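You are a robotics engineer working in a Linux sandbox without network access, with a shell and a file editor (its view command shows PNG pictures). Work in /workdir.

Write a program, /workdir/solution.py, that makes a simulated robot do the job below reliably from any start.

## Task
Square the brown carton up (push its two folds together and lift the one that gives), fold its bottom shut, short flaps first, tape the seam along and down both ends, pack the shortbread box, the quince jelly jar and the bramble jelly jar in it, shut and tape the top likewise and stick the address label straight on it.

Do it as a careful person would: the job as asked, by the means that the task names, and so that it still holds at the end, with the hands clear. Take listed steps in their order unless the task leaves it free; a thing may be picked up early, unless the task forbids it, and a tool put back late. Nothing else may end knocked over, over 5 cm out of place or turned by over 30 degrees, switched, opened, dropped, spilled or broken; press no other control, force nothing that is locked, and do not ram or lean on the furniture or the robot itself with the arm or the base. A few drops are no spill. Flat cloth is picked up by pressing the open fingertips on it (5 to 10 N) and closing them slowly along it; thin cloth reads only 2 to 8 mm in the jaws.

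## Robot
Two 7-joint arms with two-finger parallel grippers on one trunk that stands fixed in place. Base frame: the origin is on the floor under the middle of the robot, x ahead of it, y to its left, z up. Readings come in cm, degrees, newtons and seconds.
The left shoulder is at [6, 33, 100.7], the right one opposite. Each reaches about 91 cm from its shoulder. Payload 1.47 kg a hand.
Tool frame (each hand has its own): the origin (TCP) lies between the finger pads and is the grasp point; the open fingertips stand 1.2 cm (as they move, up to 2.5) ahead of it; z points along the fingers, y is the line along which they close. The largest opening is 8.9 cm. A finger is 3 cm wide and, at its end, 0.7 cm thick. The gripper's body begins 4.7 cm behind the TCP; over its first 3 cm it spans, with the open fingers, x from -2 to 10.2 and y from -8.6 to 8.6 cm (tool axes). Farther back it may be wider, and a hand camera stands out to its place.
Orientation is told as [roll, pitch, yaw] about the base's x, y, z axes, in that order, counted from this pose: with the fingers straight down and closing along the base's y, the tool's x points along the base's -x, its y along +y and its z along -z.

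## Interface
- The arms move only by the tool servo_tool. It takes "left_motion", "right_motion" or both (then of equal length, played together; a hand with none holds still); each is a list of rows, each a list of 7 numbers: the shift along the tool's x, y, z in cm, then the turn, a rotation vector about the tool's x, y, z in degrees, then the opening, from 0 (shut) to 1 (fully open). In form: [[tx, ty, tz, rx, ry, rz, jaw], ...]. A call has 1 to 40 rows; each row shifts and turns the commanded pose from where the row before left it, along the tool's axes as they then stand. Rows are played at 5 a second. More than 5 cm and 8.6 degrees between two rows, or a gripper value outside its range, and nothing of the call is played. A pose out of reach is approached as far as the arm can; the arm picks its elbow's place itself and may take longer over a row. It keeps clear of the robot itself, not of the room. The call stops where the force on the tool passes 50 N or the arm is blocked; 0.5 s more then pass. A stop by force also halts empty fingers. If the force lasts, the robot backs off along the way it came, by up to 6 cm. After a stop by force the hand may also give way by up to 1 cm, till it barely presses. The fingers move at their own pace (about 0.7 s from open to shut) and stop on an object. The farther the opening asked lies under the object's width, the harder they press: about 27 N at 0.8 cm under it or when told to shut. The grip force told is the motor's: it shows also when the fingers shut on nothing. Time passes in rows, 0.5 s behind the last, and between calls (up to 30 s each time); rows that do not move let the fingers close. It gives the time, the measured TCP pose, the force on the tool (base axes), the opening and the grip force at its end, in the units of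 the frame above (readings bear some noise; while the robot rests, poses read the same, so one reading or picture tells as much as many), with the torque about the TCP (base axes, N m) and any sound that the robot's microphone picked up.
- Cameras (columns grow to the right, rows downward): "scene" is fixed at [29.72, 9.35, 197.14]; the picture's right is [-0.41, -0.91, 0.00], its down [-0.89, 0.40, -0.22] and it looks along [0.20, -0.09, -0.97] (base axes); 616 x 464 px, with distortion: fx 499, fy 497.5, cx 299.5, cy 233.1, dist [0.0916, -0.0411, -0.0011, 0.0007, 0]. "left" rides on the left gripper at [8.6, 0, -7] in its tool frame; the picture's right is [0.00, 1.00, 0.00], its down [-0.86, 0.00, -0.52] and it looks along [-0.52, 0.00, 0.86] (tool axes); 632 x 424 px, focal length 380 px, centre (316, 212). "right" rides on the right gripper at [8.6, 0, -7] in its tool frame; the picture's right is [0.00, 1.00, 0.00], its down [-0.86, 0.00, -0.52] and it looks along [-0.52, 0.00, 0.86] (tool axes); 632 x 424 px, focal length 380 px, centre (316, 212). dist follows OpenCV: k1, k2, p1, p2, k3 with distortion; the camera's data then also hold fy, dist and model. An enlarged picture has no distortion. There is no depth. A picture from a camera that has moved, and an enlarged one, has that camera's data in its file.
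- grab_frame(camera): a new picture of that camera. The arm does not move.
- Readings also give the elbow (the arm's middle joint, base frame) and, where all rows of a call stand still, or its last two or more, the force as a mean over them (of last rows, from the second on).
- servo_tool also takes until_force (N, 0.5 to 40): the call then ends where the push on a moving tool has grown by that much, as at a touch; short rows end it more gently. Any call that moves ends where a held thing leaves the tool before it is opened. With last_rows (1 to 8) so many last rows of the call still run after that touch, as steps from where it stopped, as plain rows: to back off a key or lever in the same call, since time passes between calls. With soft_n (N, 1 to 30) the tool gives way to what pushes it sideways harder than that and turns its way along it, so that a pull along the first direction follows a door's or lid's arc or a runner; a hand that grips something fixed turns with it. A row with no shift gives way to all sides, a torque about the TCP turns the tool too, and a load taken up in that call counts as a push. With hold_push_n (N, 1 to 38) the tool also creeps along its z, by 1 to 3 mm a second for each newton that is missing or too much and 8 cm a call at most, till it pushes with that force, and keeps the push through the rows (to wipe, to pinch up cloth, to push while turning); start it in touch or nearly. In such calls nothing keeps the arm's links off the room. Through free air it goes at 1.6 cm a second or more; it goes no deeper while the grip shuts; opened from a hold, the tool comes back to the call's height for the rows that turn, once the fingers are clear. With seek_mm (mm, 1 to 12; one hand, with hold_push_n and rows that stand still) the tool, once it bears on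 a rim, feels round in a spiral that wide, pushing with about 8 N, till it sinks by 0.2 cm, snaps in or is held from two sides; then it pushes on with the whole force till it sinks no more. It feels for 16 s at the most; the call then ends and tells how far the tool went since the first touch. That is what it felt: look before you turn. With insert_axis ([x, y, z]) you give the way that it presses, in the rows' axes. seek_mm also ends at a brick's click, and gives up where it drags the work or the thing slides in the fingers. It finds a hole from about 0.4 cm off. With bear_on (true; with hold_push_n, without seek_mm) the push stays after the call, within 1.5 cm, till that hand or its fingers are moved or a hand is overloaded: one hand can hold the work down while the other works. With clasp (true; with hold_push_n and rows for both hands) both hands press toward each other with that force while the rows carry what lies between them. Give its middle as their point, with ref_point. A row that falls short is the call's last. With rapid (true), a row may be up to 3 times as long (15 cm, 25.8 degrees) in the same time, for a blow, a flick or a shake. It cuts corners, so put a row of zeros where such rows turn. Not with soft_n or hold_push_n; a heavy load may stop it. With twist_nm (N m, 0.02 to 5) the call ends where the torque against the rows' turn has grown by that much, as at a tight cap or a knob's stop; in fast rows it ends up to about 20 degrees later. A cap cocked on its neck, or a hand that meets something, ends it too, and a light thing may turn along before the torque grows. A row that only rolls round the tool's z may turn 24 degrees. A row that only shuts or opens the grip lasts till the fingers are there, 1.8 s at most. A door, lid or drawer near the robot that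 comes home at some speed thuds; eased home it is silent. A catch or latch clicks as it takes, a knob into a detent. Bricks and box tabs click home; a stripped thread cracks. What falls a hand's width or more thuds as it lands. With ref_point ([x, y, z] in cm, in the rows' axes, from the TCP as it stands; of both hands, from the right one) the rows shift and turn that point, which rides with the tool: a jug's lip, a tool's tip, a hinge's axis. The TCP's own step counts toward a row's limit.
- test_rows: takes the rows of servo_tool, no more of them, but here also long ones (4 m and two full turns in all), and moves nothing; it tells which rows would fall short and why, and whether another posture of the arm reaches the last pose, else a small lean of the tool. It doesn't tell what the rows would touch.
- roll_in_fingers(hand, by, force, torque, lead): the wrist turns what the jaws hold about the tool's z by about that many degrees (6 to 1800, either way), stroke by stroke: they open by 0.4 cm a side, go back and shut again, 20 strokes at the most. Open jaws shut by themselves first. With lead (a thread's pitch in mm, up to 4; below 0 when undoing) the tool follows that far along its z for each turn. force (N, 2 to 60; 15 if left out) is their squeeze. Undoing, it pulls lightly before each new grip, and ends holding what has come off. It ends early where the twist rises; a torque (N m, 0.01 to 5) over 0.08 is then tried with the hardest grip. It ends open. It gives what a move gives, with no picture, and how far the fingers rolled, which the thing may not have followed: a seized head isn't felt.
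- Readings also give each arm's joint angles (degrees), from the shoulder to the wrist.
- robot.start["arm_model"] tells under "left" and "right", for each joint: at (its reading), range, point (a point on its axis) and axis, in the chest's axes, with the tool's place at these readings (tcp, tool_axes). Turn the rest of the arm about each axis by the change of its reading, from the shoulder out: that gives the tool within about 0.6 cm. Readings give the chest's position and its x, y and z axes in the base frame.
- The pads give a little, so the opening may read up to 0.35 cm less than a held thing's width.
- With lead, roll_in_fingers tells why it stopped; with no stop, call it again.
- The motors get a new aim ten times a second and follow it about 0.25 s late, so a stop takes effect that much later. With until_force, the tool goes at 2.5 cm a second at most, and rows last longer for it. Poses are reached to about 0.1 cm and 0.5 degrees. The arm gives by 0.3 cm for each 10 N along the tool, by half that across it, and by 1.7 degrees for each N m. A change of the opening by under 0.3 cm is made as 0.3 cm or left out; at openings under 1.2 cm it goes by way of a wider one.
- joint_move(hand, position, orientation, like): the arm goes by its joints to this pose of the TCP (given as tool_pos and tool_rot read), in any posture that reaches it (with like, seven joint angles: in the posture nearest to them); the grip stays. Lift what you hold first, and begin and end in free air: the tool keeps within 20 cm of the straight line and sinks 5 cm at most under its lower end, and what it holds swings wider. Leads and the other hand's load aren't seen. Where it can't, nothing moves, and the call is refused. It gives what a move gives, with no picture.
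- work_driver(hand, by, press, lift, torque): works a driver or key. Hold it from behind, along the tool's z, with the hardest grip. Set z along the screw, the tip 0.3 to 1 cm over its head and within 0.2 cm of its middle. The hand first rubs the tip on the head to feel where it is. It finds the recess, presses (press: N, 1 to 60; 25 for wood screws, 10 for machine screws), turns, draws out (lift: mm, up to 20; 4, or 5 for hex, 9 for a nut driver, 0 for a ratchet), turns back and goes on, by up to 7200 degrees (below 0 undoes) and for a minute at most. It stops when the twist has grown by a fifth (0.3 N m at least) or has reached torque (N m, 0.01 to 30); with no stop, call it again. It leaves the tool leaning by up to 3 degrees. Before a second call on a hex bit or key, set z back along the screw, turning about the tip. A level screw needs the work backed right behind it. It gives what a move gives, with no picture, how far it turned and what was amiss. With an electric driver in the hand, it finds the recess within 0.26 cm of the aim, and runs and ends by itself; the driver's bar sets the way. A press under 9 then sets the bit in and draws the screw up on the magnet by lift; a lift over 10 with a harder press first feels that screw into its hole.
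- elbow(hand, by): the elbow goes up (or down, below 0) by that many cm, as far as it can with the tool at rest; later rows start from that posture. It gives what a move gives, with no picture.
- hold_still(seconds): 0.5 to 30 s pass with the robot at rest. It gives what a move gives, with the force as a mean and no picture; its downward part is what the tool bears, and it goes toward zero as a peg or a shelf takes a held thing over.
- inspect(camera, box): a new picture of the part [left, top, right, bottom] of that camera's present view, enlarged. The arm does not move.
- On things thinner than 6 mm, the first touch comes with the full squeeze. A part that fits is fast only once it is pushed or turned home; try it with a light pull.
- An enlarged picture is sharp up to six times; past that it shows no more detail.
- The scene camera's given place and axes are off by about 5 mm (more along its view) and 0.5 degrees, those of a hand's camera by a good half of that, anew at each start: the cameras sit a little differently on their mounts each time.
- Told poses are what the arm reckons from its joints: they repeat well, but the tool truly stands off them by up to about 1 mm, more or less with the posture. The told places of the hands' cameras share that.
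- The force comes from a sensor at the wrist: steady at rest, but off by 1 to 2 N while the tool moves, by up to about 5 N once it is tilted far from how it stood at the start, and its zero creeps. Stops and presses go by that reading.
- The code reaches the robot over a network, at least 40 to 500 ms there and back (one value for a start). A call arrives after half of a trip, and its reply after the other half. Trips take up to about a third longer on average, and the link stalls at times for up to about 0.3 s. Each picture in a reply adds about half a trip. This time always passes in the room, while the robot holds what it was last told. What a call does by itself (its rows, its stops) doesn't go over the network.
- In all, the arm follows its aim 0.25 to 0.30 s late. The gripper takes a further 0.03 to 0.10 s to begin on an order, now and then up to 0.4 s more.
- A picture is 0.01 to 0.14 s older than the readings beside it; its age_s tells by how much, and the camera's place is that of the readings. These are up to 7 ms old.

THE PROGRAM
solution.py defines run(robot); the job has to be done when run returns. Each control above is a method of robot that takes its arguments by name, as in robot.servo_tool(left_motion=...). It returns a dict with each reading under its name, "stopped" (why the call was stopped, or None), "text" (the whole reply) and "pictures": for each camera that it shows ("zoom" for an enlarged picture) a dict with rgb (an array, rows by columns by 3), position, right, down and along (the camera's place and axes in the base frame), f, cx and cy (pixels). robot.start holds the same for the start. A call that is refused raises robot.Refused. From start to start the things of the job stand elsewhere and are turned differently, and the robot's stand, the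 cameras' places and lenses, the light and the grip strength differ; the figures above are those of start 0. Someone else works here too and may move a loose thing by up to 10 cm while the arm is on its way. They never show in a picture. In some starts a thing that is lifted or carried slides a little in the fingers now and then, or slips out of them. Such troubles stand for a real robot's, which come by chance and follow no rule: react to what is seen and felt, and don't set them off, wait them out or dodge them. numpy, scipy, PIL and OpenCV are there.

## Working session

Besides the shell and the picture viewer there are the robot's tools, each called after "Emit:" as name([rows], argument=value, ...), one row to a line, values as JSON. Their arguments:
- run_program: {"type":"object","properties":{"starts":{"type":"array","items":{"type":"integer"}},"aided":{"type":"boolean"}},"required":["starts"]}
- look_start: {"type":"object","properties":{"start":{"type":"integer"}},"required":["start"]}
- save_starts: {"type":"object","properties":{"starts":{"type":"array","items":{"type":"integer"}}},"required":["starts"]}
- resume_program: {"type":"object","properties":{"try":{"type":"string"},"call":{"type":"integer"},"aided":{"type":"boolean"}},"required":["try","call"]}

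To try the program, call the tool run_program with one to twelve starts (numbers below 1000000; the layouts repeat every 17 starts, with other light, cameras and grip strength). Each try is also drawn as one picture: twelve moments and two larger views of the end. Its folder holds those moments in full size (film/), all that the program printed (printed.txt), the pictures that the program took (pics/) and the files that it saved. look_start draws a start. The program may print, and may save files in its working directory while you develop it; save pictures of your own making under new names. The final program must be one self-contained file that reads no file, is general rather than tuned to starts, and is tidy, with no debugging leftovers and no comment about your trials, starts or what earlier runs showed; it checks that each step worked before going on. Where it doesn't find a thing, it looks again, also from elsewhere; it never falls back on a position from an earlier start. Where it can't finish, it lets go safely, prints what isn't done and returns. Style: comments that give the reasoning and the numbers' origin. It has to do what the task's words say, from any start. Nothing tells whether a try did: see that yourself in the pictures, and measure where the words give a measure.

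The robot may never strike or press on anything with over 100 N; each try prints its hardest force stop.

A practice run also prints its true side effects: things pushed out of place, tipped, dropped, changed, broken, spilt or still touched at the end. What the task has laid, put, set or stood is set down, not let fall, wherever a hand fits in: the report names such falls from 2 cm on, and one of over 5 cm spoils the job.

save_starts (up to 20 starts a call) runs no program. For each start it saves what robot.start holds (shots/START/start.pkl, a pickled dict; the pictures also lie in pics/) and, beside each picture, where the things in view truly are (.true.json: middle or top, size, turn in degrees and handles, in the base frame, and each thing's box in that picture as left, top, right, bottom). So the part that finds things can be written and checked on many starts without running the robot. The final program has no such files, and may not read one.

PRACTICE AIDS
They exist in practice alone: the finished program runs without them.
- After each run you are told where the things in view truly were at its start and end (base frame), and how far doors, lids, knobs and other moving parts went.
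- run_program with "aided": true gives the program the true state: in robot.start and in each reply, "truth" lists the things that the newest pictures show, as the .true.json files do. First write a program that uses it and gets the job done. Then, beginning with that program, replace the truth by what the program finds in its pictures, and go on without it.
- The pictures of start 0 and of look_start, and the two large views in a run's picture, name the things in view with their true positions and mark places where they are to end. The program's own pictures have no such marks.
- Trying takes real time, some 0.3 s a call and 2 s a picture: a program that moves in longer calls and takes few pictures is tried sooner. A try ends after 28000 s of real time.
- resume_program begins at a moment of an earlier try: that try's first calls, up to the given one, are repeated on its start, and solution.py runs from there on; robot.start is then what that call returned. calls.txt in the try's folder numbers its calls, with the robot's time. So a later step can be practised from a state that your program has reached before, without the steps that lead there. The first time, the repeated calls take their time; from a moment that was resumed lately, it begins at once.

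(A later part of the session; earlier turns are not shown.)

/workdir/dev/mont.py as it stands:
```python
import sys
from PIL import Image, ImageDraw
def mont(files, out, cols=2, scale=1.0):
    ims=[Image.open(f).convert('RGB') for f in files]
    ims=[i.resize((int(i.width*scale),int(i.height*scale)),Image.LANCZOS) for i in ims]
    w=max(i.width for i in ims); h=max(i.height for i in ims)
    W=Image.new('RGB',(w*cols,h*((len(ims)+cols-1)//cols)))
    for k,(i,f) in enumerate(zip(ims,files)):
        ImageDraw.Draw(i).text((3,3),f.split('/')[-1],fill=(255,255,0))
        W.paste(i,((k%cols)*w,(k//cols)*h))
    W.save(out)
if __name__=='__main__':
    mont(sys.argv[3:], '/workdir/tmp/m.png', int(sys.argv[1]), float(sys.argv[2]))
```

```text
truly, at the end (base frame, cm): brown carton middle [67.8, 4.4, 78.7], turned -90.0 degrees; address label middle [58.6, 4.1, 83.5], turned 0.0 degrees; brown carton left top flap middle [61.6, 12.1, 82.9], turned to 89.7 degrees (shut 90.0, open 0.0); brown carton left wall middle [61.6, 15.1, 78.7], turned to 89.7 degrees (shut 90.0, open 0.0); label stand middle [61.9, -43.0, 77.7], turned -114.0 degrees; brown carton back top flap middle [58.5, 4.4, 83.3], turned to 90.1 degrees (shut 90.0, open 0.0); red tape gun middle [71.9, -22.4, 76.9], turned 5.0 degrees; brown carton front top flap middle [64.7, 4.4, 83.3], turned to 90.1 degrees (shut 90.0, open 0.0); brown carton right top flap middle [61.6, -3.2, 82.9], turned to 89.7 degrees (shut 90.0, open 0.0); brown carton right wall middle [61.6, -6.3, 78.7], turned to 89.7 degrees (shut 90.0, open 0.0); brown carton back wall middle [55.4, 4.4, 78.7], turned to 90.3 degrees (shut 90.0, open 0.0)
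truly, parts that move: brown carton left bottom flap turns from 90 (shut) to 0 (open) degrees: 0 at the start, 0 to 114.1 on the way, 89.6 at the end; brown carton left wall turns from 90 (shut) to 0 (open) degrees: 2 at the start, 2 to 135 on the way, 89.7 at the end; brown carton front bottom flap turns from 90 (shut) to 0 (open) degrees: 0 at the start, 0 to 90.5 on the way, 90 at the end; brown carton left top flap turns from 90 (shut) to 0 (open) degrees: 0 at the start, -2.6 to 114 on the way, 89.7 at the end; brown carton front top flap turns from 90 (shut) to 0 (open) degrees: 0 at the start, -0.3 to 91.9 on the way, 90.1 at the end; brown carton back bottom flap turns from 90 (shut) to 0 (open) degrees: 0 at the start, 0 to 91.6 on the way, 90 at the end; brown carton back wall turns from 90 (shut) to 0 (open) degrees: 178 at the start, 45 to 178 on the way, 90.3 at the end; brown carton back top flap turns from 90 (shut) to 0 (open) degrees: 0 at the start, -5.5 to 90.5 on the way, 90.1 at the end
The carton is packed, taped and labelled.

start 216: the program ran to its end; ended at 1351 s after 645 calls; force stops 0; side effects: none; picture: runs/116_start216/film.png
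truly, at the start (base frame, cm): brown carton middle [63.1, 5.5, 74.2], turned -93.0 degrees; shortbread box middle [80.2, 31.0, 76.2], turned -96.0 degrees; brown carton inside top [59.1, 5.7, 80.3], turned -93.0 degrees; quince jelly jar middle [64.6, 27.2, 77.0], turned -2.0 degrees; bramble jelly jar middle [59.7, 41.1, 77.0], turned 84.0 degrees; address label middle [76.6, -40.1, 81.5], turned -84.0 degrees; brown carton left bottom flap middle [56.1, 10.4, 74.8], turned to 0.0 degrees (shut 90.0, open 0.0); brown carton back bottom flap middle [54.7, -6.1, 75.0], turned to 0.0 degrees (shut 90.0, open 0.0); brown carton left wall middle [63.3, 10.0, 74.8], turned to 2.0 degrees (shut 90.0, open 0.0); brown carton front bottom flap middle [55.4, 5.9, 74.2], turned to 0.0 degrees (shut 90.0, open 0.0); brown carton back wall middle [62.3, -6.5, 75.0], turned to 178.0 degrees (shut 90.0, open 0.0); brown carton left top flap middle [70.6, 9.5, 74.8], turned to 0.0 degrees (shut 90.0, open 0.0); brown carton back top flap middle [70.0, -7.0, 75.0], turned to 0.0 degrees (shut 90.0, open 0.0); brown carton front top flap middle [70.7, 5.0, 74.2], turned to 0.0 degrees (shut 90.0, open 0.0); red tape gun middle [71.9, -23.8, 76.9], turned 5.0 degrees
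truly, at the end (base frame, cm): brown carton middle [67.9, 4.6, 78.7], turned -90.0 degrees; address label middle [58.7, 4.4, 83.5], turned 0.0 degrees; brown carton left top flap middle [61.7, 12.2, 82.9], turned to 89.8 degrees (shut 90.0, open 0.0); brown carton left wall middle [61.7, 15.3, 78.7], turned to 89.6 degrees (shut 90.0, open 0.0); brown carton back top flap middle [58.6, 4.5, 83.3], turned to 90.1 degrees (shut 90.0, open 0.0); red tape gun middle [72.1, -23.7, 76.9], turned 5.0 degrees; brown carton front top flap middle [64.8, 4.6, 83.3], turned to 90.1 degrees (shut 90.0, open 0.0); brown carton right top flap middle [61.7, -3.0, 82.9], turned to 89.8 degrees (shut 90.0, open 0.0); brown carton right wall middle [61.7, -6.1, 78.7], turned to 89.6 degrees (shut 90.0, open 0.0); brown carton back wall middle [55.5, 4.6, 78.7], turned to 90.4 degrees (shut 90.0, open 0.0); label stand middle [79.3, -39.8, 77.7], turned -84.0 degrees
truly, parts that move: brown carton left bottom flap turns from 90 (shut) to 0 (open) degrees: 0 at the start, 0 to 114.2 on the way, 89.6 at the end; brown carton back bottom flap turns from 90 (shut) to 0 (open) degrees: 0 at the start, 0 to 91.4 on the way, 90 at the end; brown carton left wall turns from 90 (shut) to 0 (open) degrees: 2 at the start, 2 to 135 on the way, 89.6 at the end; brown carton front bottom flap turns from 90 (shut) to 0 (open) degrees: 0 at the start, 0 to 90.5 on the way, 90 at the end; brown carton back wall turns from 90 (shut) to 0 (open) degrees: 178 at the start, 45 to 178 on the way, 90.4 at the end; brown carton left top flap turns from 90 (shut) to 0 (open) degrees: 0 at the start, -3.3 to 114.2 on the way, 89.8 at the end; brown carton back top flap turns from 90 (shut) to 0 (open) degrees: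 0 at the start, -0.7 to 90.5 on the way, 90.1 at the end; brown carton front top flap turns from 90 (shut) to 0 (open) degrees: 0 at the start, -1.2 to 91.8 on the way, 90.1 at the end
The carton is packed, taped and labelled.

start 217: the program ran to its end; ended at 1328 s after 663 calls; force stops 0; side effects: none; picture: runs/116_start217/film.png
truly, at the start (base frame, cm): shortbread box middle [78.0, 35.6, 76.2], turned 115.0 degrees; brown carton inside top [65.2, 16.4, 80.3], turned -103.0 degrees; quince jelly jar middle [63.5, 36.3, 77.0], turned 1.0 degrees; bramble jelly jar middle [57.3, 51.8, 77.0], turned -129.0 degrees; address label middle [61.2, -36.4, 81.5], turned -59.0 degrees; brown carton left bottom flap middle [63.0, 21.6, 74.8], turned to 0.0 degrees (shut 90.0, open 0.0); brown carton front bottom flap middle [61.6, 17.2, 74.2], turned to 0.0 degrees (shut 90.0, open 0.0); brown carton right bottom flap middle [58.3, 1.1, 74.4], turned to -0.0 degrees (shut 90.0, open 0.0); brown carton back bottom flap middle [58.9, 5.6, 75.0], turned to 0.0 degrees (shut 90.0, open 0.0); brown carton left wall middle [70.0, 19.9, 74.8], turned to 2.0 degrees (shut 90.0, open 0.0); brown carton back wall middle [66.4, 3.9, 75.0], turned to 178.0 degrees (shut 90.0, open 0.0)
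truly, at the end (base frame, cm): brown carton middle [67.9, 9.7, 78.7], turned -90.0 degrees; address label middle [58.7, 9.5, 83.5], turned 0.0 degrees; brown carton left top flap middle [61.7, 17.2, 82.9], turned to 89.8 degrees (shut 90.0, open 0.0); brown carton left wall middle [61.7, 20.3, 78.7], turned to 89.4 degrees (shut 90.0, open 0.0); label stand middle [63.5, -35.0, 77.7], turned -59.0 degrees; brown carton back top flap middle [58.6, 9.6, 83.3], turned to 90.2 degrees (shut 90.0, open 0.0); brown carton front top flap middle [64.9, 9.7, 83.3], turned to 90.2 degrees (shut 90.0, open 0.0); brown carton back wall middle [55.6, 9.6, 78.7], turned to 90.6 degrees (shut 90.0, open 0.0); red tape gun middle [71.3, -17.8, 76.9], turned 6.0 degrees; brown carton right top flap middle [61.7, 2.0, 82.9], turned to 89.8 degrees (shut 90.0, open 0.0); brown carton right wall middle [61.7, -1.1, 78.7], turned to 89.4 degrees (shut 90.0, open 0.0)
truly, parts that move: brown carton left bottom flap turns from 90 (shut) to 0 (open) degrees: 0 at the start, 0 to 114.6 on the way, 89.6 at the end; brown carton front bottom flap turns from 90 (shut) to 0 (open) degrees: 0 at the start, 0 to 90.5 on the way, 90 at the end; brown carton right bottom flap turns from 90 (shut) to 0 (open) degrees: -0 at the start, -0 to 113.4 on the way, 89.6 at the end; brown carton back bottom flap turns from 90 (shut) to 0 (open) degrees: 0 at the start, 0 to 91.3 on the way, 90 at the end; brown carton left wall turns from 90 (shut) to 0 (open) degrees: 2 at the start, 2 to 135 on the way, 89.4 at the end; brown carton back wall turns from 90 (shut) to 0 (open) degrees: 178 at the start, 45 to 178 on the way, 90.6 at the end; brown carton left top flap turns from 90 (shut) to 0 (open)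 degrees: 0 at the start, -3.1 to 114.1 on the way, 89.8 at the end; brown carton front top flap turns from 90 (shut) to 0 (open) degrees: 0 at the start, -0.1 to 91.9 on the way, 90.2 at the end
The carton is packed, taped and labelled.

start 218: the program ran to its end; ended at 1350 s after 676 calls; force stops 0; side effects: none; picture: runs/116_start218/film.png
truly, at the start (base frame, cm): brown carton middle [62.9, -3.2, 74.2], turned -96.0 degrees; shortbread box middle [78.1, 17.1, 76.2], turned 78.0 degrees; brown carton inside top [59.0, -2.8, 80.3], turned -96.0 degrees; quince jelly jar middle [58.7, 18.5, 77.0], turned -88.0 degrees; bramble jelly jar middle [56.5, 30.4, 77.0], turned 97.0 degrees; address label middle [73.0, -49.1, 81.5], turned -88.0 degrees; brown carton back bottom flap middle [54.0, -14.3, 75.0], turned to 0.0 degrees (shut 90.0, open 0.0); brown carton back wall middle [61.6, -15.1, 75.0], turned to 178.0 degrees (shut 90.0, open 0.0); brown carton left bottom flap middle [56.2, 2.1, 74.8], turned to 0.0 degrees (shut 90.0, open 0.0); brown carton front bottom flap middle [55.3, -2.3, 74.2], turned to 0.0 degrees (shut 90.0, open 0.0); brown carton left wall middle [63.4, 1.3, 74.8], turned to 2.0 degrees (shut 90.0, open 0.0); brown carton back top flap middle [69.2, -16.0, 75.0], turned to 0.0 degrees (shut 90.0, open 0.0); brown carton front top flap middle [70.5, -4.0, 74.2], turned to 0.0 degrees (shut 90.0, open 0.0); brown carton left top flap middle [70.6, 0.5, 74.8], turned to 0.0 degrees (shut 90.0, open 0.0); red tape gun middle [71.9, -33.8, 76.9], turned 5.0 degrees
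truly, at the end (base frame, cm): brown carton middle [67.9, -5.1, 78.7], turned -90.0 degrees; address label middle [58.6, -5.1, 83.5], turned 0.0 degrees; brown carton right top flap middle [61.7, -12.7, 82.9], turned to 89.8 degrees (shut 90.0, open 0.0); brown carton right wall middle [61.7, -15.8, 78.7], turned to 89.8 degrees (shut 90.0, open 0.0); brown carton back top flap middle [58.6, -5.1, 83.3], turned to 90.1 degrees (shut 90.0, open 0.0); red tape gun middle [72.1, -34.0, 76.9], turned 5.0 degrees; brown carton front top flap middle [64.8, -5.1, 83.3], turned to 90.1 degrees (shut 90.0, open 0.0); brown carton left top flap middle [61.8, 2.5, 82.9], turned to 89.8 degrees (shut 90.0, open 0.0); brown carton back wall middle [55.5, -5.1, 78.7], turned to 90.2 degrees (shut 90.0, open 0.0); brown carton left wall middle [61.8, 5.6, 78.7], turned to 89.8 degrees (shut 90.0, open 0.0); label stand middle [75.7, -49.1, 77.7], turned -88.0 degrees
truly, parts that move: brown carton back bottom flap turns from 90 (shut) to 0 (open) degrees: 0 at the start, 0 to 91.7 on the way, 90 at the end; brown carton back wall turns from 90 (shut) to 0 (open) degrees: 178 at the start, 45 to 178 on the way, 90.2 at the end; brown carton left bottom flap turns from 90 (shut) to 0 (open) degrees: 0 at the start, 0 to 114.3 on the way, 89.6 at the end; brown carton front bottom flap turns from 90 (shut) to 0 (open) degrees: 0 at the start, 0 to 90.5 on the way, 90 at the end; brown carton left wall turns from 90 (shut) to 0 (open) degrees: 2 at the start, 2 to 135 on the way, 89.8 at the end; brown carton back top flap turns from 90 (shut) to 0 (open) degrees: 0 at the start, -4.8 to 90.4 on the way, 90.1 at the end; brown carton front top flap turns from 90 (shut) to 0 (open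) degrees: 0 at the start, -0.7 to 91.9 on the way, 90.1 at the end; brown carton left top flap turns from 90 (shut) to 0 (open) degrees: 0 at the start, -2.7 to 113.6 on the way, 89.8 at the end
The carton is packed, taped and labelled.

start 219: the program ran to its end; ended at 1358 s after 660 calls; force stops 0; side effects: none; picture: runs/116_start219/film.png
truly, at the start (base frame, cm): brown carton middle [69.1, 20.0, 74.2], turned -120.0 degrees; shortbread box middle [74.0, 40.6, 76.2], turned 155.0 degrees; brown carton inside top [65.7, 22.0, 80.3], turned -120.0 degrees; quince jelly jar middle [59.2, 42.4, 77.0], turned -111.0 degrees; bramble jelly jar middle [63.5, 53.9, 77.0], turned 61.0 degrees; address label middle [73.9, -29.9, 81.5], turned -111.0 degrees; brown carton right wall middle [60.9, 5.7, 74.4], turned to 2.0 degrees (shut 90.0, open 0.0); brown carton right bottom flap middle [54.6, 9.3, 74.4], turned to -0.0 degrees (shut 90.0, open 0.0); brown carton back wall middle [63.2, 9.6, 75.0], turned to 178.0 degrees (shut 90.0, open 0.0); brown carton back bottom flap middle [56.5, 13.4, 75.0], turned to 0.0 degrees (shut 90.0, open 0.0); brown carton right top flap middle [67.2, 2.1, 74.4], turned to -0.0 degrees (shut 90.0, open 0.0); brown carton back top flap middle [69.8, 5.8, 75.0], turned to 0.0 degrees (shut 90.0, open 0.0); brown carton left bottom flap middle [65.1, 27.5, 74.8], turned to 0.0 degrees (shut 90.0, open 0.0); red tape gun middle [71.9, -13.8, 76.9], turned 5.0 degrees; brown carton front bottom flap middle [62.5, 23.8, 74.2], turned to 0.0 degrees (shut 90.0, open 0.0); brown carton left wall middle [71.4, 23.9, 74.8], turned to 2.0 degrees (shut 90.0, open 0.0)
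truly, at the end (base frame, cm): brown carton middle [67.8, 14.7, 78.7], turned -90.0 degrees; address label middle [58.7, 14.7, 83.5], turned 0.0 degrees; brown carton left top flap middle [61.6, 22.3, 82.9], turned to 89.7 degrees (shut 90.0, open 0.0); brown carton back top flap middle [58.5, 14.6, 83.3], turned to 90.1 degrees (shut 90.0, open 0.0); brown carton left wall middle [61.6, 25.3, 78.7], turned to 89.7 degrees (shut 90.0, open 0.0); brown carton front top flap middle [64.8, 14.7, 83.3], turned to 90.1 degrees (shut 90.0, open 0.0); brown carton back wall middle [55.5, 14.6, 78.7], turned to 90.3 degrees (shut 90.0, open 0.0); brown carton right top flap middle [61.7, 7.0, 82.9], turned to 89.7 degrees (shut 90.0, open 0.0); label stand middle [76.4, -30.9, 77.7], turned -111.0 degrees; brown carton right wall middle [61.7, 4.0, 78.7], turned to 89.7 degrees (shut 90.0, open 0.0); red tape gun middle [72.0, -13.9, 76.9], turned 5.0 degrees
truly, parts that move: brown carton right wall turns from 90 (shut) to 0 (open) degrees: 2 at the start, 2 to 90.1 on the way, 89.7 at the end; brown carton right bottom flap turns from 90 (shut) to 0 (open) degrees: -0 at the start, -0 to 113.3 on the way, 89.6 at the end; brown carton back wall turns from 90 (shut) to 0 (open) degrees: 178 at the start, 45 to 178 on the way, 90.3 at the end; brown carton back bottom flap turns from 90 (shut) to 0 (open) degrees: 0 at the start, 0 to 91.3 on the way, 90 at the end; brown carton right top flap turns from 90 (shut) to 0 (open) degrees: -0 at the start, -1.6 to 113 on the way, 89.7 at the end; brown carton back top flap turns from 90 (shut) to 0 (open) degrees: 0 at the start, -2.8 to 90.4 on the way, 90.1 at the end; brown carton left bottom flap turns from 90 (shut) to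 0 (open) degrees: 0 at the start, 0 to 113.9 on the way, 89.6 at the end; brown carton front bottom flap turns from 90 (shut) to 0 (open) degrees: 0 at the start, 0 to 90.5 on the way, 90 at the end
The carton is packed, taped and labelled.

start 220: the program ran to its end; ended at 1549 s after 659 calls; force stops 0; side effects: none; picture: runs/116_start220/film.png
truly, at the start (base frame, cm): brown carton middle [64.0, -14.7, 74.2], turned -119.0 degrees; shortbread box middle [64.9, 14.6, 76.2], turned -12.0 degrees; brown carton inside top [60.5, -12.8, 80.3], turned -119.0 degrees; quince jelly jar middle [68.5, 5.4, 77.0], turned -150.0 degrees; bramble jelly jar middle [69.6, 27.0, 77.0], turned -109.0 degrees; address label middle [59.7, -60.7, 81.5], turned -87.0 degrees; brown carton back bottom flap middle [51.5, -21.4, 75.0], turned to 0.0 degrees (shut 90.0, open 0.0); brown carton back wall middle [58.1, -25.2, 75.0], turned to 178.0 degrees (shut 90.0, open 0.0); brown carton front bottom flap middle [57.3, -11.0, 74.2], turned to 0.0 degrees (shut 90.0, open 0.0); brown carton left bottom flap middle [59.9, -7.2, 74.8], turned to 0.0 degrees (shut 90.0, open 0.0); brown carton back top flap middle [64.7, -28.9, 75.0], turned to 0.0 degrees (shut 90.0, open 0.0); brown carton left wall middle [66.2, -10.8, 74.8], turned to 2.0 degrees (shut 90.0, open 0.0)
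truly, at the end (base frame, cm): brown carton middle [67.9, -4.9, 78.7], turned -90.0 degrees; address label middle [58.7, -5.2, 83.5], turned -1.0 degrees; brown carton right top flap middle [61.6, -12.5, 82.9], turned to 89.7 degrees (shut 90.0, open 0.0); brown carton right wall middle [61.6, -15.6, 78.7], turned to 89.7 degrees (shut 90.0, open 0.0); brown carton back top flap middle [58.6, -4.9, 83.3], turned to 90.1 degrees (shut 90.0, open 0.0); brown carton front top flap middle [64.8, -4.9, 83.3], turned to 90.1 degrees (shut 90.0, open 0.0); red tape gun middle [72.0, -43.8, 76.9], turned 5.0 degrees; brown carton left top flap middle [61.7, 2.7, 82.9], turned to 89.7 degrees (shut 90.0, open 0.0); brown carton back wall middle [55.5, -4.9, 78.7], turned to 90.3 degrees (shut 90.0, open 0.0); brown carton left wall middle [61.7, 5.8, 78.7], turned to 89.7 degrees (shut 90.0, open 0.0); label stand middle [62.4, -60.6, 77.7], turned -87.0 degrees
truly, parts that move: brown carton back bottom flap turns from 90 (shut) to 0 (open) degrees: 0 at the start, 0 to 91.7 on the way, 90 at the end; brown carton back wall turns from 90 (shut) to 0 (open) degrees: 178 at the start, 45 to 178 on the way, 90.3 at the end; brown carton front bottom flap turns from 90 (shut) to 0 (open) degrees: 0 at the start, 0 to 90.5 on the way, 90 at the end; brown carton left bottom flap turns from 90 (shut) to 0 (open) degrees: 0 at the start, 0 to 114 on the way, 89.6 at the end; brown carton back top flap turns from 90 (shut) to 0 (open) degrees: 0 at the start, -2.9 to 90.5 on the way, 90.1 at the end; brown carton left wall turns from 90 (shut) to 0 (open) degrees: 2 at the start, 2 to 135 on the way, 89.7 at the end; brown carton front top flap turns from 90 (shut) to 0 (open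) degrees: 0 at the start, -0.3 to 91.9 on the way, 90.1 at the end; brown carton left top flap turns from 90 (shut) to 0 (open) degrees: 0 at the start, -2.4 to 114.2 on the way, 89.7 at the end
The carton is packed, taped and labelled.

start 221: the program ran to its end; ended at 1470 s after 656 calls; force stops 0; side effects: none; picture: runs/116_start221/film.png
truly, at the start (base frame, cm): brown carton middle [69.4, 10.8, 74.2], turned -93.0 degrees; shortbread box middle [64.6, 41.2, 76.2], turned -163.0 degrees; brown carton inside top [65.5, 11.0, 80.3], turned -93.0 degrees; quince jelly jar middle [55.6, 31.9, 77.0], turned -65.0 degrees; bramble jelly jar middle [71.6, 27.9, 77.0], turned -4.0 degrees; address label middle [62.9, -43.2, 81.5], turned -75.0 degrees; brown carton left bottom flap middle [62.4, 15.6, 74.8], turned to 0.0 degrees (shut 90.0, open 0.0); brown carton left wall middle [69.6, 15.3, 74.8], turned to 2.0 degrees (shut 90.0, open 0.0); brown carton front bottom flap middle [61.8, 11.1, 74.2], turned to 0.0 degrees (shut 90.0, open 0.0); brown carton back bottom flap middle [61.3, -0.9, 75.0], turned to 0.0 degrees (shut 90.0, open 0.0); brown carton left top flap middle [76.9, 15.0, 74.8], turned to 0.0 degrees (shut 90.0, open 0.0); brown carton back wall middle [68.9, -1.2, 75.0], turned to 178.0 degrees (shut 90.0, open 0.0); brown carton front top flap middle [77.0, 10.4, 74.2], turned to 0.0 degrees (shut 90.0, open 0.0); red tape gun middle [71.9, -23.8, 76.9], turned 5.0 degrees; brown carton back top flap middle [76.5, -1.5, 75.0], turned to 0.0 degrees (shut 90.0, open 0.0)
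truly, at the end (base frame, cm): brown carton middle [67.8, 4.8, 78.7], turned -90.0 degrees; address label middle [58.7, 4.4, 83.5], turned 0.0 degrees; brown carton left top flap middle [61.6, 12.4, 82.9], turned to 89.7 degrees (shut 90.0, open 0.0); brown carton left wall middle [61.6, 15.5, 78.7], turned to 89.8 degrees (shut 90.0, open 0.0); label stand middle [65.5, -42.5, 77.7], turned -75.0 degrees; brown carton back top flap middle [58.5, 4.8, 83.3], turned to 90.1 degrees (shut 90.0, open 0.0); red tape gun middle [72.1, -23.8, 76.9], turned 5.0 degrees; brown carton front top flap middle [64.7, 4.8, 83.3], turned to 90.1 degrees (shut 90.0, open 0.0); brown carton right top flap middle [61.6, -2.8, 82.9], turned to 89.7 degrees (shut 90.0, open 0.0); brown carton right wall middle [61.6, -5.9, 78.7], turned to 89.8 degrees (shut 90.0, open 0.0); brown carton back wall middle [55.4, 4.8, 78.7], turned to 90.2 degrees (shut 90.0, open 0.0)
truly, parts that move: brown carton left bottom flap turns from 90 (shut) to 0 (open) degrees: 0 at the start, 0 to 114 on the way, 89.6 at the end; brown carton left wall turns from 90 (shut) to 0 (open) degrees: 2 at the start, 2 to 135 on the way, 89.8 at the end; brown carton front bottom flap turns from 90 (shut) to 0 (open) degrees: 0 at the start, 0 to 90.6 on the way, 90 at the end; brown carton back bottom flap turns from 90 (shut) to 0 (open) degrees: 0 at the start, 0 to 90.6 on the way, 90 at the end; brown carton left top flap turns from 90 (shut) to 0 (open) degrees: 0 at the start, -2.3 to 114.4 on the way, 89.7 at the end; brown carton back wall turns from 90 (shut) to 0 (open) degrees: 178 at the start, 45 to 178 on the way, 90.2 at the end; brown carton front top flap turns from 90 (shut) to 0 (open) degrees: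 0 at the start, 0 to 91.9 on the way, 90.1 at the end; brown carton back top flap turns from 90 (shut) to 0 (open) degrees: 0 at the start, -4.1 to 90.5 on the way, 90.1 at the end
The carton is packed, taped and labelled.

start 222: the program ran to its end; ended at 1442 s after 621 calls; force stops 0; side effects: none; picture: runs/116_start222/film.png
truly, at the start (base frame, cm): brown carton middle [61.6, 18.0, 74.2], turned -82.0 degrees; shortbread box middle [65.6, 47.2, 76.2], turned 8.0 degrees; brown carton inside top [57.7, 17.4, 80.3], turned -82.0 degrees; quince jelly jar middle [61.3, 36.7, 77.0], turned 139.0 degrees; bramble jelly jar middle [77.8, 28.8, 77.0], turned 150.0 degrees; address label middle [61.9, -36.2, 81.5], turned -78.0 degrees; brown carton back bottom flap middle [55.7, 5.0, 75.0], turned to 0.0 degrees (shut 90.0, open 0.0); brown carton back wall middle [63.2, 6.1, 75.0], turned to 178.0 degrees (shut 90.0, open 0.0); brown carton front bottom flap middle [54.0, 16.9, 74.2], turned to 0.0 degrees (shut 90.0, open 0.0); brown carton back top flap middle [70.8, 7.1, 75.0], turned to 0.0 degrees (shut 90.0, open 0.0); red tape gun middle [71.9, -18.8, 76.9], turned 5.0 degrees; brown carton left bottom flap middle [53.8, 21.4, 74.8], turned to 0.0 degrees (shut 90.0, open 0.0); label stand middle [64.5, -35.6, 77.7], turned -78.0 degrees; brown carton left wall middle [60.9, 22.4, 74.8], turned to 2.0 degrees (shut 90.0, open 0.0); brown carton front top flap middle [69.1, 19.0, 74.2], turned to 0.0 degrees (shut 90.0, open 0.0)
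truly, at the end (base frame, cm): brown carton middle [66.8, 9.7, 78.7], turned -55.0 degrees; shortbread box middle [63.4, 3.8, 76.8], turned 36.0 degrees; quince jelly jar middle [62.6, 10.3, 77.5], turned 172.0 degrees; bramble jelly jar middle [57.9, 7.1, 77.5], turned 9.0 degrees; address label middle [61.9, -36.2, 81.5], turned -78.0 degrees; brown carton left top flap middle [57.3, 12.3, 82.9], turned to 89.9 degrees (shut 90.0, open 0.0); label stand middle [64.5, -35.6, 77.7], turned -78.0 degrees; brown carton left wall middle [55.5, 14.8, 78.7], turned to 89.7 degrees (shut 90.0, open 0.0); brown carton front top flap middle [64.3, 7.9, 83.3], turned to 90.3 degrees (shut 90.0, open 0.0); brown carton back top flap middle [59.2, 4.3, 83.3], turned to 90.3 degrees (shut 90.0, open 0.0); brown carton back wall middle [56.7, 2.5, 78.7], turned to 90.3 degrees (shut 90.0, open 0.0); brown carton right top flap middle [66.1, -0.1, 82.9], turned to 89.9 degrees (shut 90.0, open 0.0); brown carton right wall middle [67.9, -2.6, 78.7], turned to 89.7 degrees (shut 90.0, open 0.0)
truly, parts that move: brown carton back bottom flap turns from 90 (shut) to 0 (open) degrees: 0 at the start, 0 to 91.4 on the way, 90 at the end; brown carton back wall turns from 90 (shut) to 0 (open) degrees: 178 at the start, 45 to 178 on the way, 90.3 at the end; brown carton front bottom flap turns from 90 (shut) to 0 (open) degrees: 0 at the start, 0 to 90.5 on the way, 90 at the end; brown carton back top flap turns from 90 (shut) to 0 (open) degrees: 0 at the start, -4.8 to 90.5 on the way, 90.3 at the end; brown carton left bottom flap turns from 90 (shut) to 0 (open) degrees: 0 at the start, 0 to 114.1 on the way, 89.6 at the end; brown carton left wall turns from 90 (shut) to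 0 (open) degrees: 2 at the start, 2 to 135 on the way, 89.7 at the end; brown carton front top flap turns from 90 (shut) to 0 (open) degrees: 0 at the start, 0 to 91.8 on the way, 90.3 at the end; brown carton left top flap turns from 90 (shut) to 0 (open) degrees: 0 at the start, -3.7 to 114.9 on the way, 89.9 at the end
Stopped, since what was to be pressed gave way. Not done: taping the top, sticking the label on.

start 223: the program ran to its end; ended at 1541 s after 676 calls; force stops 0; side effects: none; picture: runs/116_start223/film.png
truly, at the start (base frame, cm): brown carton middle [59.8, 9.5, 74.2], turned -94.0 degrees; shortbread box middle [62.1, 31.8, 76.2], turned -88.0 degrees; brown carton inside top [55.9, 9.8, 80.3], turned -94.0 degrees; quince jelly jar middle [70.6, 38.7, 77.0], turned -37.0 degrees; bramble jelly jar middle [71.6, 25.7, 77.0], turned 85.0 degrees; address label middle [65.9, -41.1, 81.5], turned -65.0 degrees; brown carton back bottom flap middle [51.3, -1.9, 75.0], turned to 0.0 degrees (shut 90.0, open 0.0); brown carton back wall middle [58.9, -2.4, 75.0], turned to 178.0 degrees (shut 90.0, open 0.0); brown carton back top flap middle [66.5, -3.0, 75.0], turned to 0.0 degrees (shut 90.0, open 0.0); brown carton front bottom flap middle [52.2, 10.1, 74.2], turned to 0.0 degrees (shut 90.0, open 0.0); brown carton left bottom flap middle [52.9, 14.6, 74.8], turned to 0.0 degrees (shut 90.0, open 0.0); brown carton left wall middle [60.2, 14.0, 74.8], turned to 2.0 degrees (shut 90.0, open 0.0); red tape gun middle [71.9, -23.8, 76.9], turned 5.0 degrees; brown carton front top flap middle [67.4, 8.9, 74.2], turned to 0.0 degrees (shut 90.0, open 0.0); brown carton left top flap middle [67.4, 13.5, 74.8],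 turned to 0.0 degrees (shut 90.0, open 0.0); label stand middle [68.4, -40.0, 77.7], turned -65.0 degrees
truly, at the end (base frame, cm): brown carton middle [67.9, 4.6, 78.7], turned -90.0 degrees; address label middle [58.8, 4.1, 83.5], turned 0.0 degrees; brown carton left top flap middle [61.7, 12.2, 82.9], turned to 89.7 degrees (shut 90.0, open 0.0); brown carton left wall middle [61.7, 15.3, 78.7], turned to 89.7 degrees (shut 90.0, open 0.0); label stand middle [68.4, -40.0, 77.7], turned -65.0 degrees; brown carton back top flap middle [58.6, 4.6, 83.3], turned to 90.1 degrees (shut 90.0, open 0.0); red tape gun middle [72.3, -23.8, 76.9], turned 5.0 degrees; brown carton front top flap middle [64.8, 4.6, 83.3], turned to 90.1 degrees (shut 90.0, open 0.0); brown carton right top flap middle [61.7, -3.0, 82.9], turned to 89.7 degrees (shut 90.0, open 0.0); brown carton right wall middle [61.6, -6.1, 78.7], turned to 89.7 degrees (shut 90.0, open 0.0); brown carton back wall middle [55.5, 4.6, 78.7], turned to 90.3 degrees (shut 90.0, open 0.0)
truly, parts that move: brown carton back bottom flap turns from 90 (shut) to 0 (open) degrees: 0 at the start, 0 to 91.3 on the way, 90 at the end; brown carton back wall turns from 90 (shut) to 0 (open) degrees: 178 at the start, 45 to 178 on the way, 90.3 at the end; brown carton back top flap turns from 90 (shut) to 0 (open) degrees: 0 at the start, -4.8 to 90.5 on the way, 90.1 at the end; brown carton front bottom flap turns from 90 (shut) to 0 (open) degrees: 0 at the start, 0 to 90.5 on the way, 90 at the end; brown carton left bottom flap turns from 90 (shut) to 0 (open) degrees: 0 at the start, 0 to 114.3 on the way, 89.6 at the end; brown carton left wall turns from 90 (shut) to 0 (open) degrees: 2 at the start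, 2 to 135 on the way, 89.7 at the end; brown carton front top flap turns from 90 (shut) to 0 (open) degrees: 0 at the start, -0.2 to 91.9 on the way, 90.1 at the end; brown carton left top flap turns from 90 (shut) to 0 (open) degrees: 0 at the start, -1.9 to 113.8 on the way, 89.7 at the end
The carton is packed, taped and labelled.
```

```bash
cd /workdir; cp -r src tmp/src_116; src/sm 116 | sed 's/s[36]@[0-9]* out of reach; //g' | cut -c1-620; n=$(grep -n "!!" runs/116_start222/log.txt | head -1 | cut -d: -f1); grep -n "!!" runs/116_start222/log.txt | cut -c1-200
```

```text
212 (L8) 665 calls {'park': 4, 'place_flat': 1} | s3@197 the tape gun sits askew in the fingers [held_gun:1624]; s3 snap; s6 snap
213 (L9) 634 calls {'park': 2, 'place_flat': 1} | s3 snap; s6 snap
214 (L10) 647 calls {'park': 2, 'place_flat': 1} | s3 snap; s6 snap
215 (L11) 708 calls {'park': 2, 'place_flat': 1} | s3 snap; s6 snap; s6@517 thud; s6@517 the right hand lost what it held [note:519]; s6@539 the arm met something or fell short [move:568]; s6@544 out of reach
216 (L12) 645 calls {'park': 4, 'place_flat': 1} | s3 snap; s6 snap
217 (L13) 663 calls {'park': 4, 'place_flat': 1} | s3 snap; s6 snap
218 (L14) 676 calls {'park': 4, 'place_flat': 1} | s0@26 the fingers missed the quince jelly jar [take:1106]; s3 snap; s6 snap
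219 (L15) 660 calls {'park': 2, 'place_flat': 1} | s0@26 the fingers missed the quince jelly jar [take:1106]; s3 snap; s6 snap
220 (L16) 659 calls {'park': 4, 'place_flat': 1} | s3 snap; s6 snap; s7@581 REFUSED
221 (L0) 656 calls {'park': 2, 'place_flat': 1} | s3 snap; s4@343 the fingers missed the quince jelly jar [take:1106]; s6 snap
222 (L1) 621 calls {'park': 2, 'place_flat': 1} | s3 snap; s6 snap; s6@518 thud; s6@518 the right hand lost what it held [note:519]; s6@543 what was to be pressed gave way [press:605]; s6@569 what was to be pressed gave way [press:605]; s6@594 what was to be pressed gave way [press:605]; s6@619 what was to be pressed gave way [press:605]; s6@621 what was to be pressed gave way [attempt:866]
223 (L2) 676 calls {'park': 4, 'place_flat': 1} | s3 snap; s4@367 the left hand lost what it held [note:519]; s6 snap+rip+snap+rip; s6 snap
653:!!  Dropped the right hand lost what it held ['return_gun:1654', 'go:578', 'move:555', 'note:519']
691:!!  Setback what was to be pressed gave way ['gun_is_home:1803', 'find_gun:1499', 'fetch_gun:1592', 'press:605']
730:!!  Setback what was to be pressed gave way ['gun_is_home:1803', 'find_gun:1499', 'fetch_gun:1592', 'press:605']
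768:!!  Setback what was to be pressed gave way ['gun_is_home:1803', 'find_gun:1499', 'fetch_gun:1592', 'press:605']
806:!!  Setback what was to be pressed gave way ['gun_is_home:1803', 'find_gun:1499', 'fetch_gun:1592', 'press:605']
809:!!  Failed what was to be pressed gave way ['attempt:861', 'done:1825', 'achieve:846', 'attempt:866']
```

View /workdir/runs/116_start222/film.png

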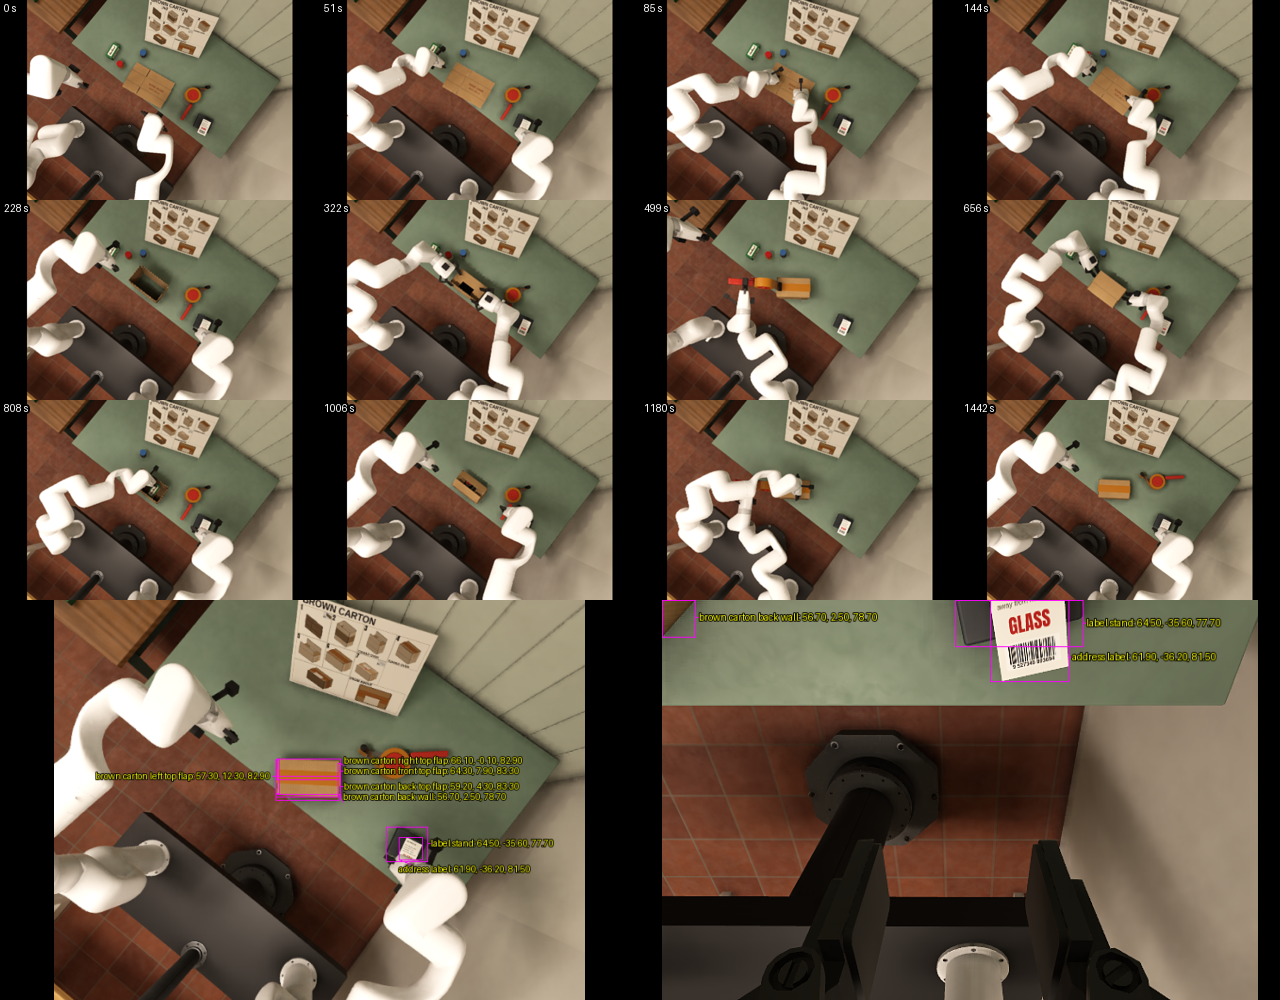

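```bash
cd /workdir; src/lg 116:222 515 546 | grep -v "FIT card" | cut -c1-200; ls runs/116_start222/v5[2-4]*.png; python dev/mont.py 3 0.8 $(ls runs/116_start222/v5[2-4]*.png | head -6); echo; src/lg 116:215 515 560 | grep -v "FIT card" | cut -c1-200
```

```text
515 [1193] run_tape:1775 L 52.0,56.1,112.1 F -0,-0,1 w8.9
516 [1197] run_tape:1776 R 56.8,12.6,115.1 F 1,-1,-5 w2.2
517 [1199] return_gun:1651 R 66.0,-17.8,115.9 F 0,-1,-5 w2.2
518 [1202] return_gun:1654 R 66.0,-17.7,100.2 F 1,-1,-1 w0.0 heard: thud stopped in row 7 (right hand): the held thing left the tool
!!  Dropped the right hand lost what it held ['return_gun:1654', 'go:578', 'move:555', 'note:519']
519 [1203] withdraw:886 L 55.0,31.1,106.0 F 0,0,0 w8.9
520 [1207] withdraw:886 R 55.0,-31.0,106.0 F -0,-0,-0 w0.0
521 [1212] find_gun:1492 R 61.6,-21.0,97.1 F 0,-1,-0 w0.0
522 [1214] find_gun:1492 R 61.6,-21.0,97.1 F -0,-0,0 w8.9
523 PIC v523_right find_gun:1493
   FIT red lv5.0 [] -> [67.86, -19.36] -2.5 [] m0.16
524 [1219] overviews:781 R 46.8,-30.0,113.0 F 0,-0,0 w8.9
525 PIC v525_right overviews:781
526 [1221] overviews:781 R 55.0,-31.0,106.0 F -0,-0,-0 w8.9
   FIT gun lv2.9 [0.0, 0.0, 3.0] -> [81.44, -17.1] 139.2 [1.7, 2.3, 2.6] m0.65
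   FIT gun lv5.3 [-90.0, 22.0, 5.0] -> [79.71, -17.61] 149.9 [-85.5, 13.6, 5.3] m0.47
   FIT gun lv5.3 [-90.0, 0.0, 5.0] -> [79.66, -18.24] 129.0 [-85.8, -3.7, 5.4] m0.45
   FIT gun lv5.9 [90.0, 7.0, 6.0] -> [78.59, -18.29] -78.5 [89.5, -1.9, 5.9] m0.29
   FIT gun lv6.1 [90.0, -20.0, 6.0] -> [78.18, -17.87] 47.0 [90.5, -25.2, 6.1] m0.24
527 [1226] search_gun:1516 R 71.5,-23.1,101.3 F 0,-1,0 w8.9
528 PIC v528_right search_gun:1516
529 [1229] search_gun:1516 R 55.0,-31.0,106.0 F -0,-0,0 w8.9
530 [1232] search_gun:1516 R 71.5,-12.5,101.2 F 0,-0,-0 w8.9
531 PIC v531_right search_gun:1516
532 [1236] search_gun:1516 R 55.0,-31.0,105.9 F 0,-0,0 w8.9
   FIT gun lv2.9 [0.0, 0.0, 3.0] -> [81.16, -17.1] 138.3 [-1.2, -0.5, 2.7] m0.80
   FIT gun lv5.3 [-90.0, 22.0, 5.0] -> [81.92, -18.81] 151.5 [-80.5, 23.5, 5.4] m0.33
   FIT gun lv5.3 [-90.0, 0.0, 5.0] -> [80.47, -17.64] 149.1 [-77.6, 13.4, 5.2] m0.26
   FIT gun lv5.9 [90.0, 7.0, 6.0] -> [81.47, -17.77] 150.4 [88.4, 1.1, 6.1] m0.25
   FIT gun lv6.1 [90.0, -20.0, 6.0] -> [80.53, -16.89] 149.2 [87.0, -4.2, 5.8] m0.25
533 [1242] fetch_gun:1578 R 72.3,-19.6,98.5 F 0,-1,-0 w8.9
534 PIC v534_right fetch_gun:1578
535 [1245] fetch_gun:1578 R 55.0,-31.0,106.0 F -0,-0,-0 w8.9
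   FIT red lv5.0 [] -> [92.66, -23.58] 138.6 [] m0.87
536 [1248] fetch_gun:1590 R 80.4,-16.2,102.1 F 0,-1,-0 w8.9
537 [1249] fetch_gun:1590 R 80.4,-16.2,102.1 F 0,-1,-0 w4.9
538 [1258] fetch_gun:1591 R 80.4,-16.2,82.9 F 0,-0,-0 w4.9
539 [1259] fetch_gun:1592 R 80.5,-16.3,82.5 F -1,-0,2 w4.9
540 [1260] fetch_gun:1592 R 80.5,-16.3,82.5 F -3,-1,7 w5.0
541 [1261] fetch_gun:1592 R 80.5,-16.4,82.0 F -2,-2,5 w5.0
542 [1262] fetch_gun:1592 R 80.5,-16.5,81.3 F -1,-2,4 w5.1
543 [1263] fetch_gun:1592 R 80.5,-16.4,81.0 F -2,-2,6 w5.2
!!  Setback what was to be pressed gave way ['gun_is_home:1803', 'find_gun:1499', 'fetch_gun:1592', 'press:605']
544 [1264] withdraw:881 R 79.7,-17.1,85.8 F 0,-0,-0 w4.9 stopped in row 3 (right hand): the held thing left the tool
545 [1268] withdraw:881 L 55.0,31.0,106.0 F 0,0,0 w8.9 R 76.9,-17.6,101.9 F 0,-0,-0 w4.9
546 [1270] withdraw:886 R 55.0,-31.0,105.9 F 0,0,0 w4.9
runs/116_start222/v523_right.png
runs/116_start222/v525_right.png
runs/116_start222/v528_right.png
runs/116_start222/v531_right.png
runs/116_start222/v534_right.png
runs/116_start222/v549_right.png

515 [1194] run_tape:1776 R 57.3,7.8,114.6 F 1,-1,-4 w2.2
516 [1196] return_gun:1651 R 65.9,-22.5,116.1 F 1,-0,-4 w2.2
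517 [1198] return_gun:1654 R 66.0,-22.6,99.4 F 1,-1,0 w0.0 heard: thud stopped in row 8 (right hand): the held thing left the tool
!!  Dropped the right hand lost what it held ['return_gun:1654', 'go:578', 'move:555', 'note:519']
518 [1200] withdraw:881 R 62.0,-23.3,102.0 F 1,-1,0 w0.0
519 [1202] withdraw:886 L 55.0,30.9,106.0 F -0,1,-0 w8.9
520 [1206] withdraw:886 R 54.9,-31.1,106.0 F 0,-0,-0 w0.0
521 [1211] find_gun:1492 R 62.0,-26.9,97.1 F -0,-1,0 w0.0
522 [1212] find_gun:1492 R 62.0,-26.9,97.2 F -0,-0,0 w8.9
523 PIC v523_right find_gun:1493
   FIT red lv5.0 [] -> [73.5, -19.0] 44.7 [] m0.00
524 [1218] overviews:781 R 46.8,-30.0,113.0 F 0,-1,0 w8.9
525 PIC v525_right overviews:781
526 [1220] overviews:781 R 55.0,-31.0,106.1 F 0,-1,0 w8.9
   FIT gun lv2.9 [0.0, 0.0, 3.0] -> [69.94, -24.8] 113.9 [0.8, -2.0, 2.9] m0.11
   FIT gun lv5.3 [-90.0, 22.0, 5.0] -> [69.05, -27.08] 184.9 [-95.7, 18.2, 5.3] m0.33
   FIT gun lv5.3 [-90.0, 0.0, 5.0] -> [59.79, -27.91] 2.2 [-90.3, 8.3, 5.4] m0.42
   FIT gun lv5.9 [90.0, 7.0, 6.0] -> [62.14, -27.7] -0.2 [93.4, 25.1, 5.8] m0.42
   FIT gun lv6.1 [90.0, -20.0, 6.0] -> [62.18, -27.59] 5.8 [92.8, -41.4, 5.9] m0.45
527 [1224] search_gun:1516 R 52.2,-33.7,101.5 F 1,-1,0 w8.9
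528 PIC v528_right search_gun:1516
529 [1227] search_gun:1516 R 55.0,-31.1,106.1 F 0,-1,0 w8.9
530 [1230] search_gun:1516 R 52.2,-22.9,101.3 F 1,-1,0 w8.9
531 PIC v531_right search_gun:1516
532 [1232] search_gun:1516 R 55.0,-31.1,106.1 F 0,-1,-0 w8.9
   FIT gun lv2.9 [0.0, 0.0, 3.0] -> [62.33, -28.08] 139.1 [-1.4, -6.4, 3.0] m0.14
   FIT gun lv5.3 [-90.0, 22.0, 5.0] -> [62.05, -27.99] 0.2 [-93.0, 34.3, 5.3] m0.44
   FIT gun lv5.3 [-90.0, 0.0, 5.0] -> [47.02, -26.57] -13.0 [-104.5, -10.6, 5.1] m0.19
   FIT gun lv5.9 [90.0, 7.0, 6.0] -> [62.1, -28.27] -2.1 [85.0, 16.1, 5.6] m0.32
   FIT gun lv6.1 [90.0, -20.0, 6.0] -> [62.01, -28.13] 4.6 [87.5, -5.6, 5.6] m0.27
533 [1240] lay_gun_flat:1555 R 62.0,-27.9,103.9 F -0,-0,0 w8.9
534 [1241] lay_gun_flat:1556 R 62.0,-28.1,91.8 F -0,-1,-0 w8.9
535 [1246] lay_gun_flat:1557 R 62.0,-28.0,82.2 F -0,-1,0 w8.9 stopped in row 15 (right hand): the force on the tool changed by as much as was asked; the commanded pose now lies on the row's line, as f
536 [1249] lay_gun_flat:1558 R 62.1,-28.1,82.4 F 0,0,3 w5.8
537 [1253] lay:1549 R 64.9,-19.7,90.8 F 0,0,-4 w5.8 right hand out of reach, approached as far as the arm can: row 15 (row 15: joint 7 at its end (1 is at the shoulder); short by 1.0 cm and 5.0 degree
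538 [1254] lay:1549 R 64.9,-19.8,90.8 F -0,0,-4 w5.8 right hand out of reach, approached as far as the arm can: row 1 (row 1: joint 7 at its end (1 is at the shoulder); short by 1.8 cm and 6.0 degrees
539 [1255] lay:1549 R 64.9,-19.8,90.8 F -0,-0,-4 w5.8 right hand out of reach, approached as far as the arm can: row 1 (row 1: joint 7 at its end (1 is at the shoulder); short by 1.5 cm and 3.0 degree
!!  Setback the arm met something or fell short ['lay_gun_flat:1563', 'lay:1549', 'go:578', 'move:568']
540 [1256] stand_aside:770 L 48.0,51.1,111.0 F -0,1,0 w8.9
541 [1258] lay:1549 R 64.8,-19.8,90.7 F -0,0,-4 w5.8 right hand out of reach, approached as far as the arm can: row 2 (row 2: joint 7 at its end (1 is at the shoulder); short by 1.0 cm and 5.0 degrees
542 [1259] lay:1549 R 64.8,-19.7,90.7 F -0,-0,-4 w5.8 right hand out of reach, approached as far as the arm can: row 1 (row 1: joint 7 at its end (1 is at the shoulder); short by 1.7 cm and 5.0 degree
543 [1260] lay:1549 R 64.8,-19.8,90.6 F -0,-0,-4 w5.8 right hand out of reach, approached as far as the arm can: row 1 (row 1: joint 7 at its end (1 is at the shoulder); short by 1.5 cm and 3.0 degree
544 [1261] lay:1549 R 64.8,-19.8,90.8 F -0,-0,-4 w5.8 right hand out of reach, approached as far as the arm can: row 2 (row 2: joint 7 at its end (1 is at the shoulder); short by 1.0 cm and 5.0 degree
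545 [1262] lay:1549 R 64.8,-19.7,90.8 F -0,-0,-4 w5.8 right hand out of reach, approached as far as the arm can: row 1 (row 1: joint 7 at its end (1 is at the shoulder); short by 1.9 cm and 5.0 degree
546 [1263] lay:1549 R 64.8,-19.7,90.8 F -0,-0,-4 w5.8 right hand out of reach, approached as far as the arm can: row 1 (row 1: joint 7 at its end (1 is at the shoulder); short by 1.5 cm and 2.0 degree
547 [1264] put_down:891 R 64.8,-19.7,90.8 F -0,-0,-4 w5.8
548 [1266] put_down:892 R 64.6,-19.9,87.3 F -0,-0,-4 w5.8 right hand out of reach, approached as far as the arm can: row 8 (row 8: joint 7 at its end (1 is at the shoulder); short by 0.3 cm and 1.0 de
549 [1268] put_down:892 R 64.6,-19.9,86.9 F -0,-0,-4 w5.8 right hand out of reach, approached as far as the arm can: row 2 (row 2: joint 7 at its end (1 is at the shoulder); short by 0.3 cm and 0.0 de
550 [1269] put_down:892 R 64.5,-19.9,86.4 F -0,-0,-4 w5.8 right hand out of reach, approached as far as the arm can: row 2 (row 2: joint 7 at its end (1 is at the shoulder); short by 0.3 cm and 0.0 de
551 [1270] withdraw:881 R 64.6,-20.1,86.9 F -0,0,-5 w5.8 right hand out of reach, approached as far as the arm can: row 1 (row 1: joint 7 at its end (1 is at the shoulder); short by 1.3 cm and 0.0 deg
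552 [1271] withdraw:881 R 64.8,-20.3,87.2 F -0,-0,-4 w5.8 right hand out of reach, approached as far as the arm can: row 1 (row 1: joint 7 at its end (1 is at the shoulder); short by 1.0 cm and 0.0 de
553 [1272] withdraw:881 R 64.8,-20.6,87.5 F -0,0,-4 w5.8 right hand out of reach, approached as far as the arm can: row 1 (row 1: joint 7 at its end (1 is at the shoulder); short by 0.9 cm and 1.0 deg
554 [1273] withdraw:886 L 55.1,30.9,106.0 F -0,0,-0 w8.9
555 [1278] withdraw:886 R 55.0,-31.0,106.0 F 0,-0,-4 w5.8
556 [1283] find_gun:1492 R 62.1,-26.8,97.2 F -0,-0,-4 w5.8
557 [1284] find_gun:1492 R 62.0,-26.9,97.1 F 0,-0,-4 w5.8
558 PIC v558_right find_gun:1493
   FIT red lv5.0 [] -> [75.0, -12.5] 8.7 [] m0.00
559 [1290] overviews:781 R 46.8,-30.0,113.0 F 1,-1,-4 w5.4
560 [1291] overviews:781 R 46.8,-30.0,113.0 F 1,-1,-4 w5.4
```

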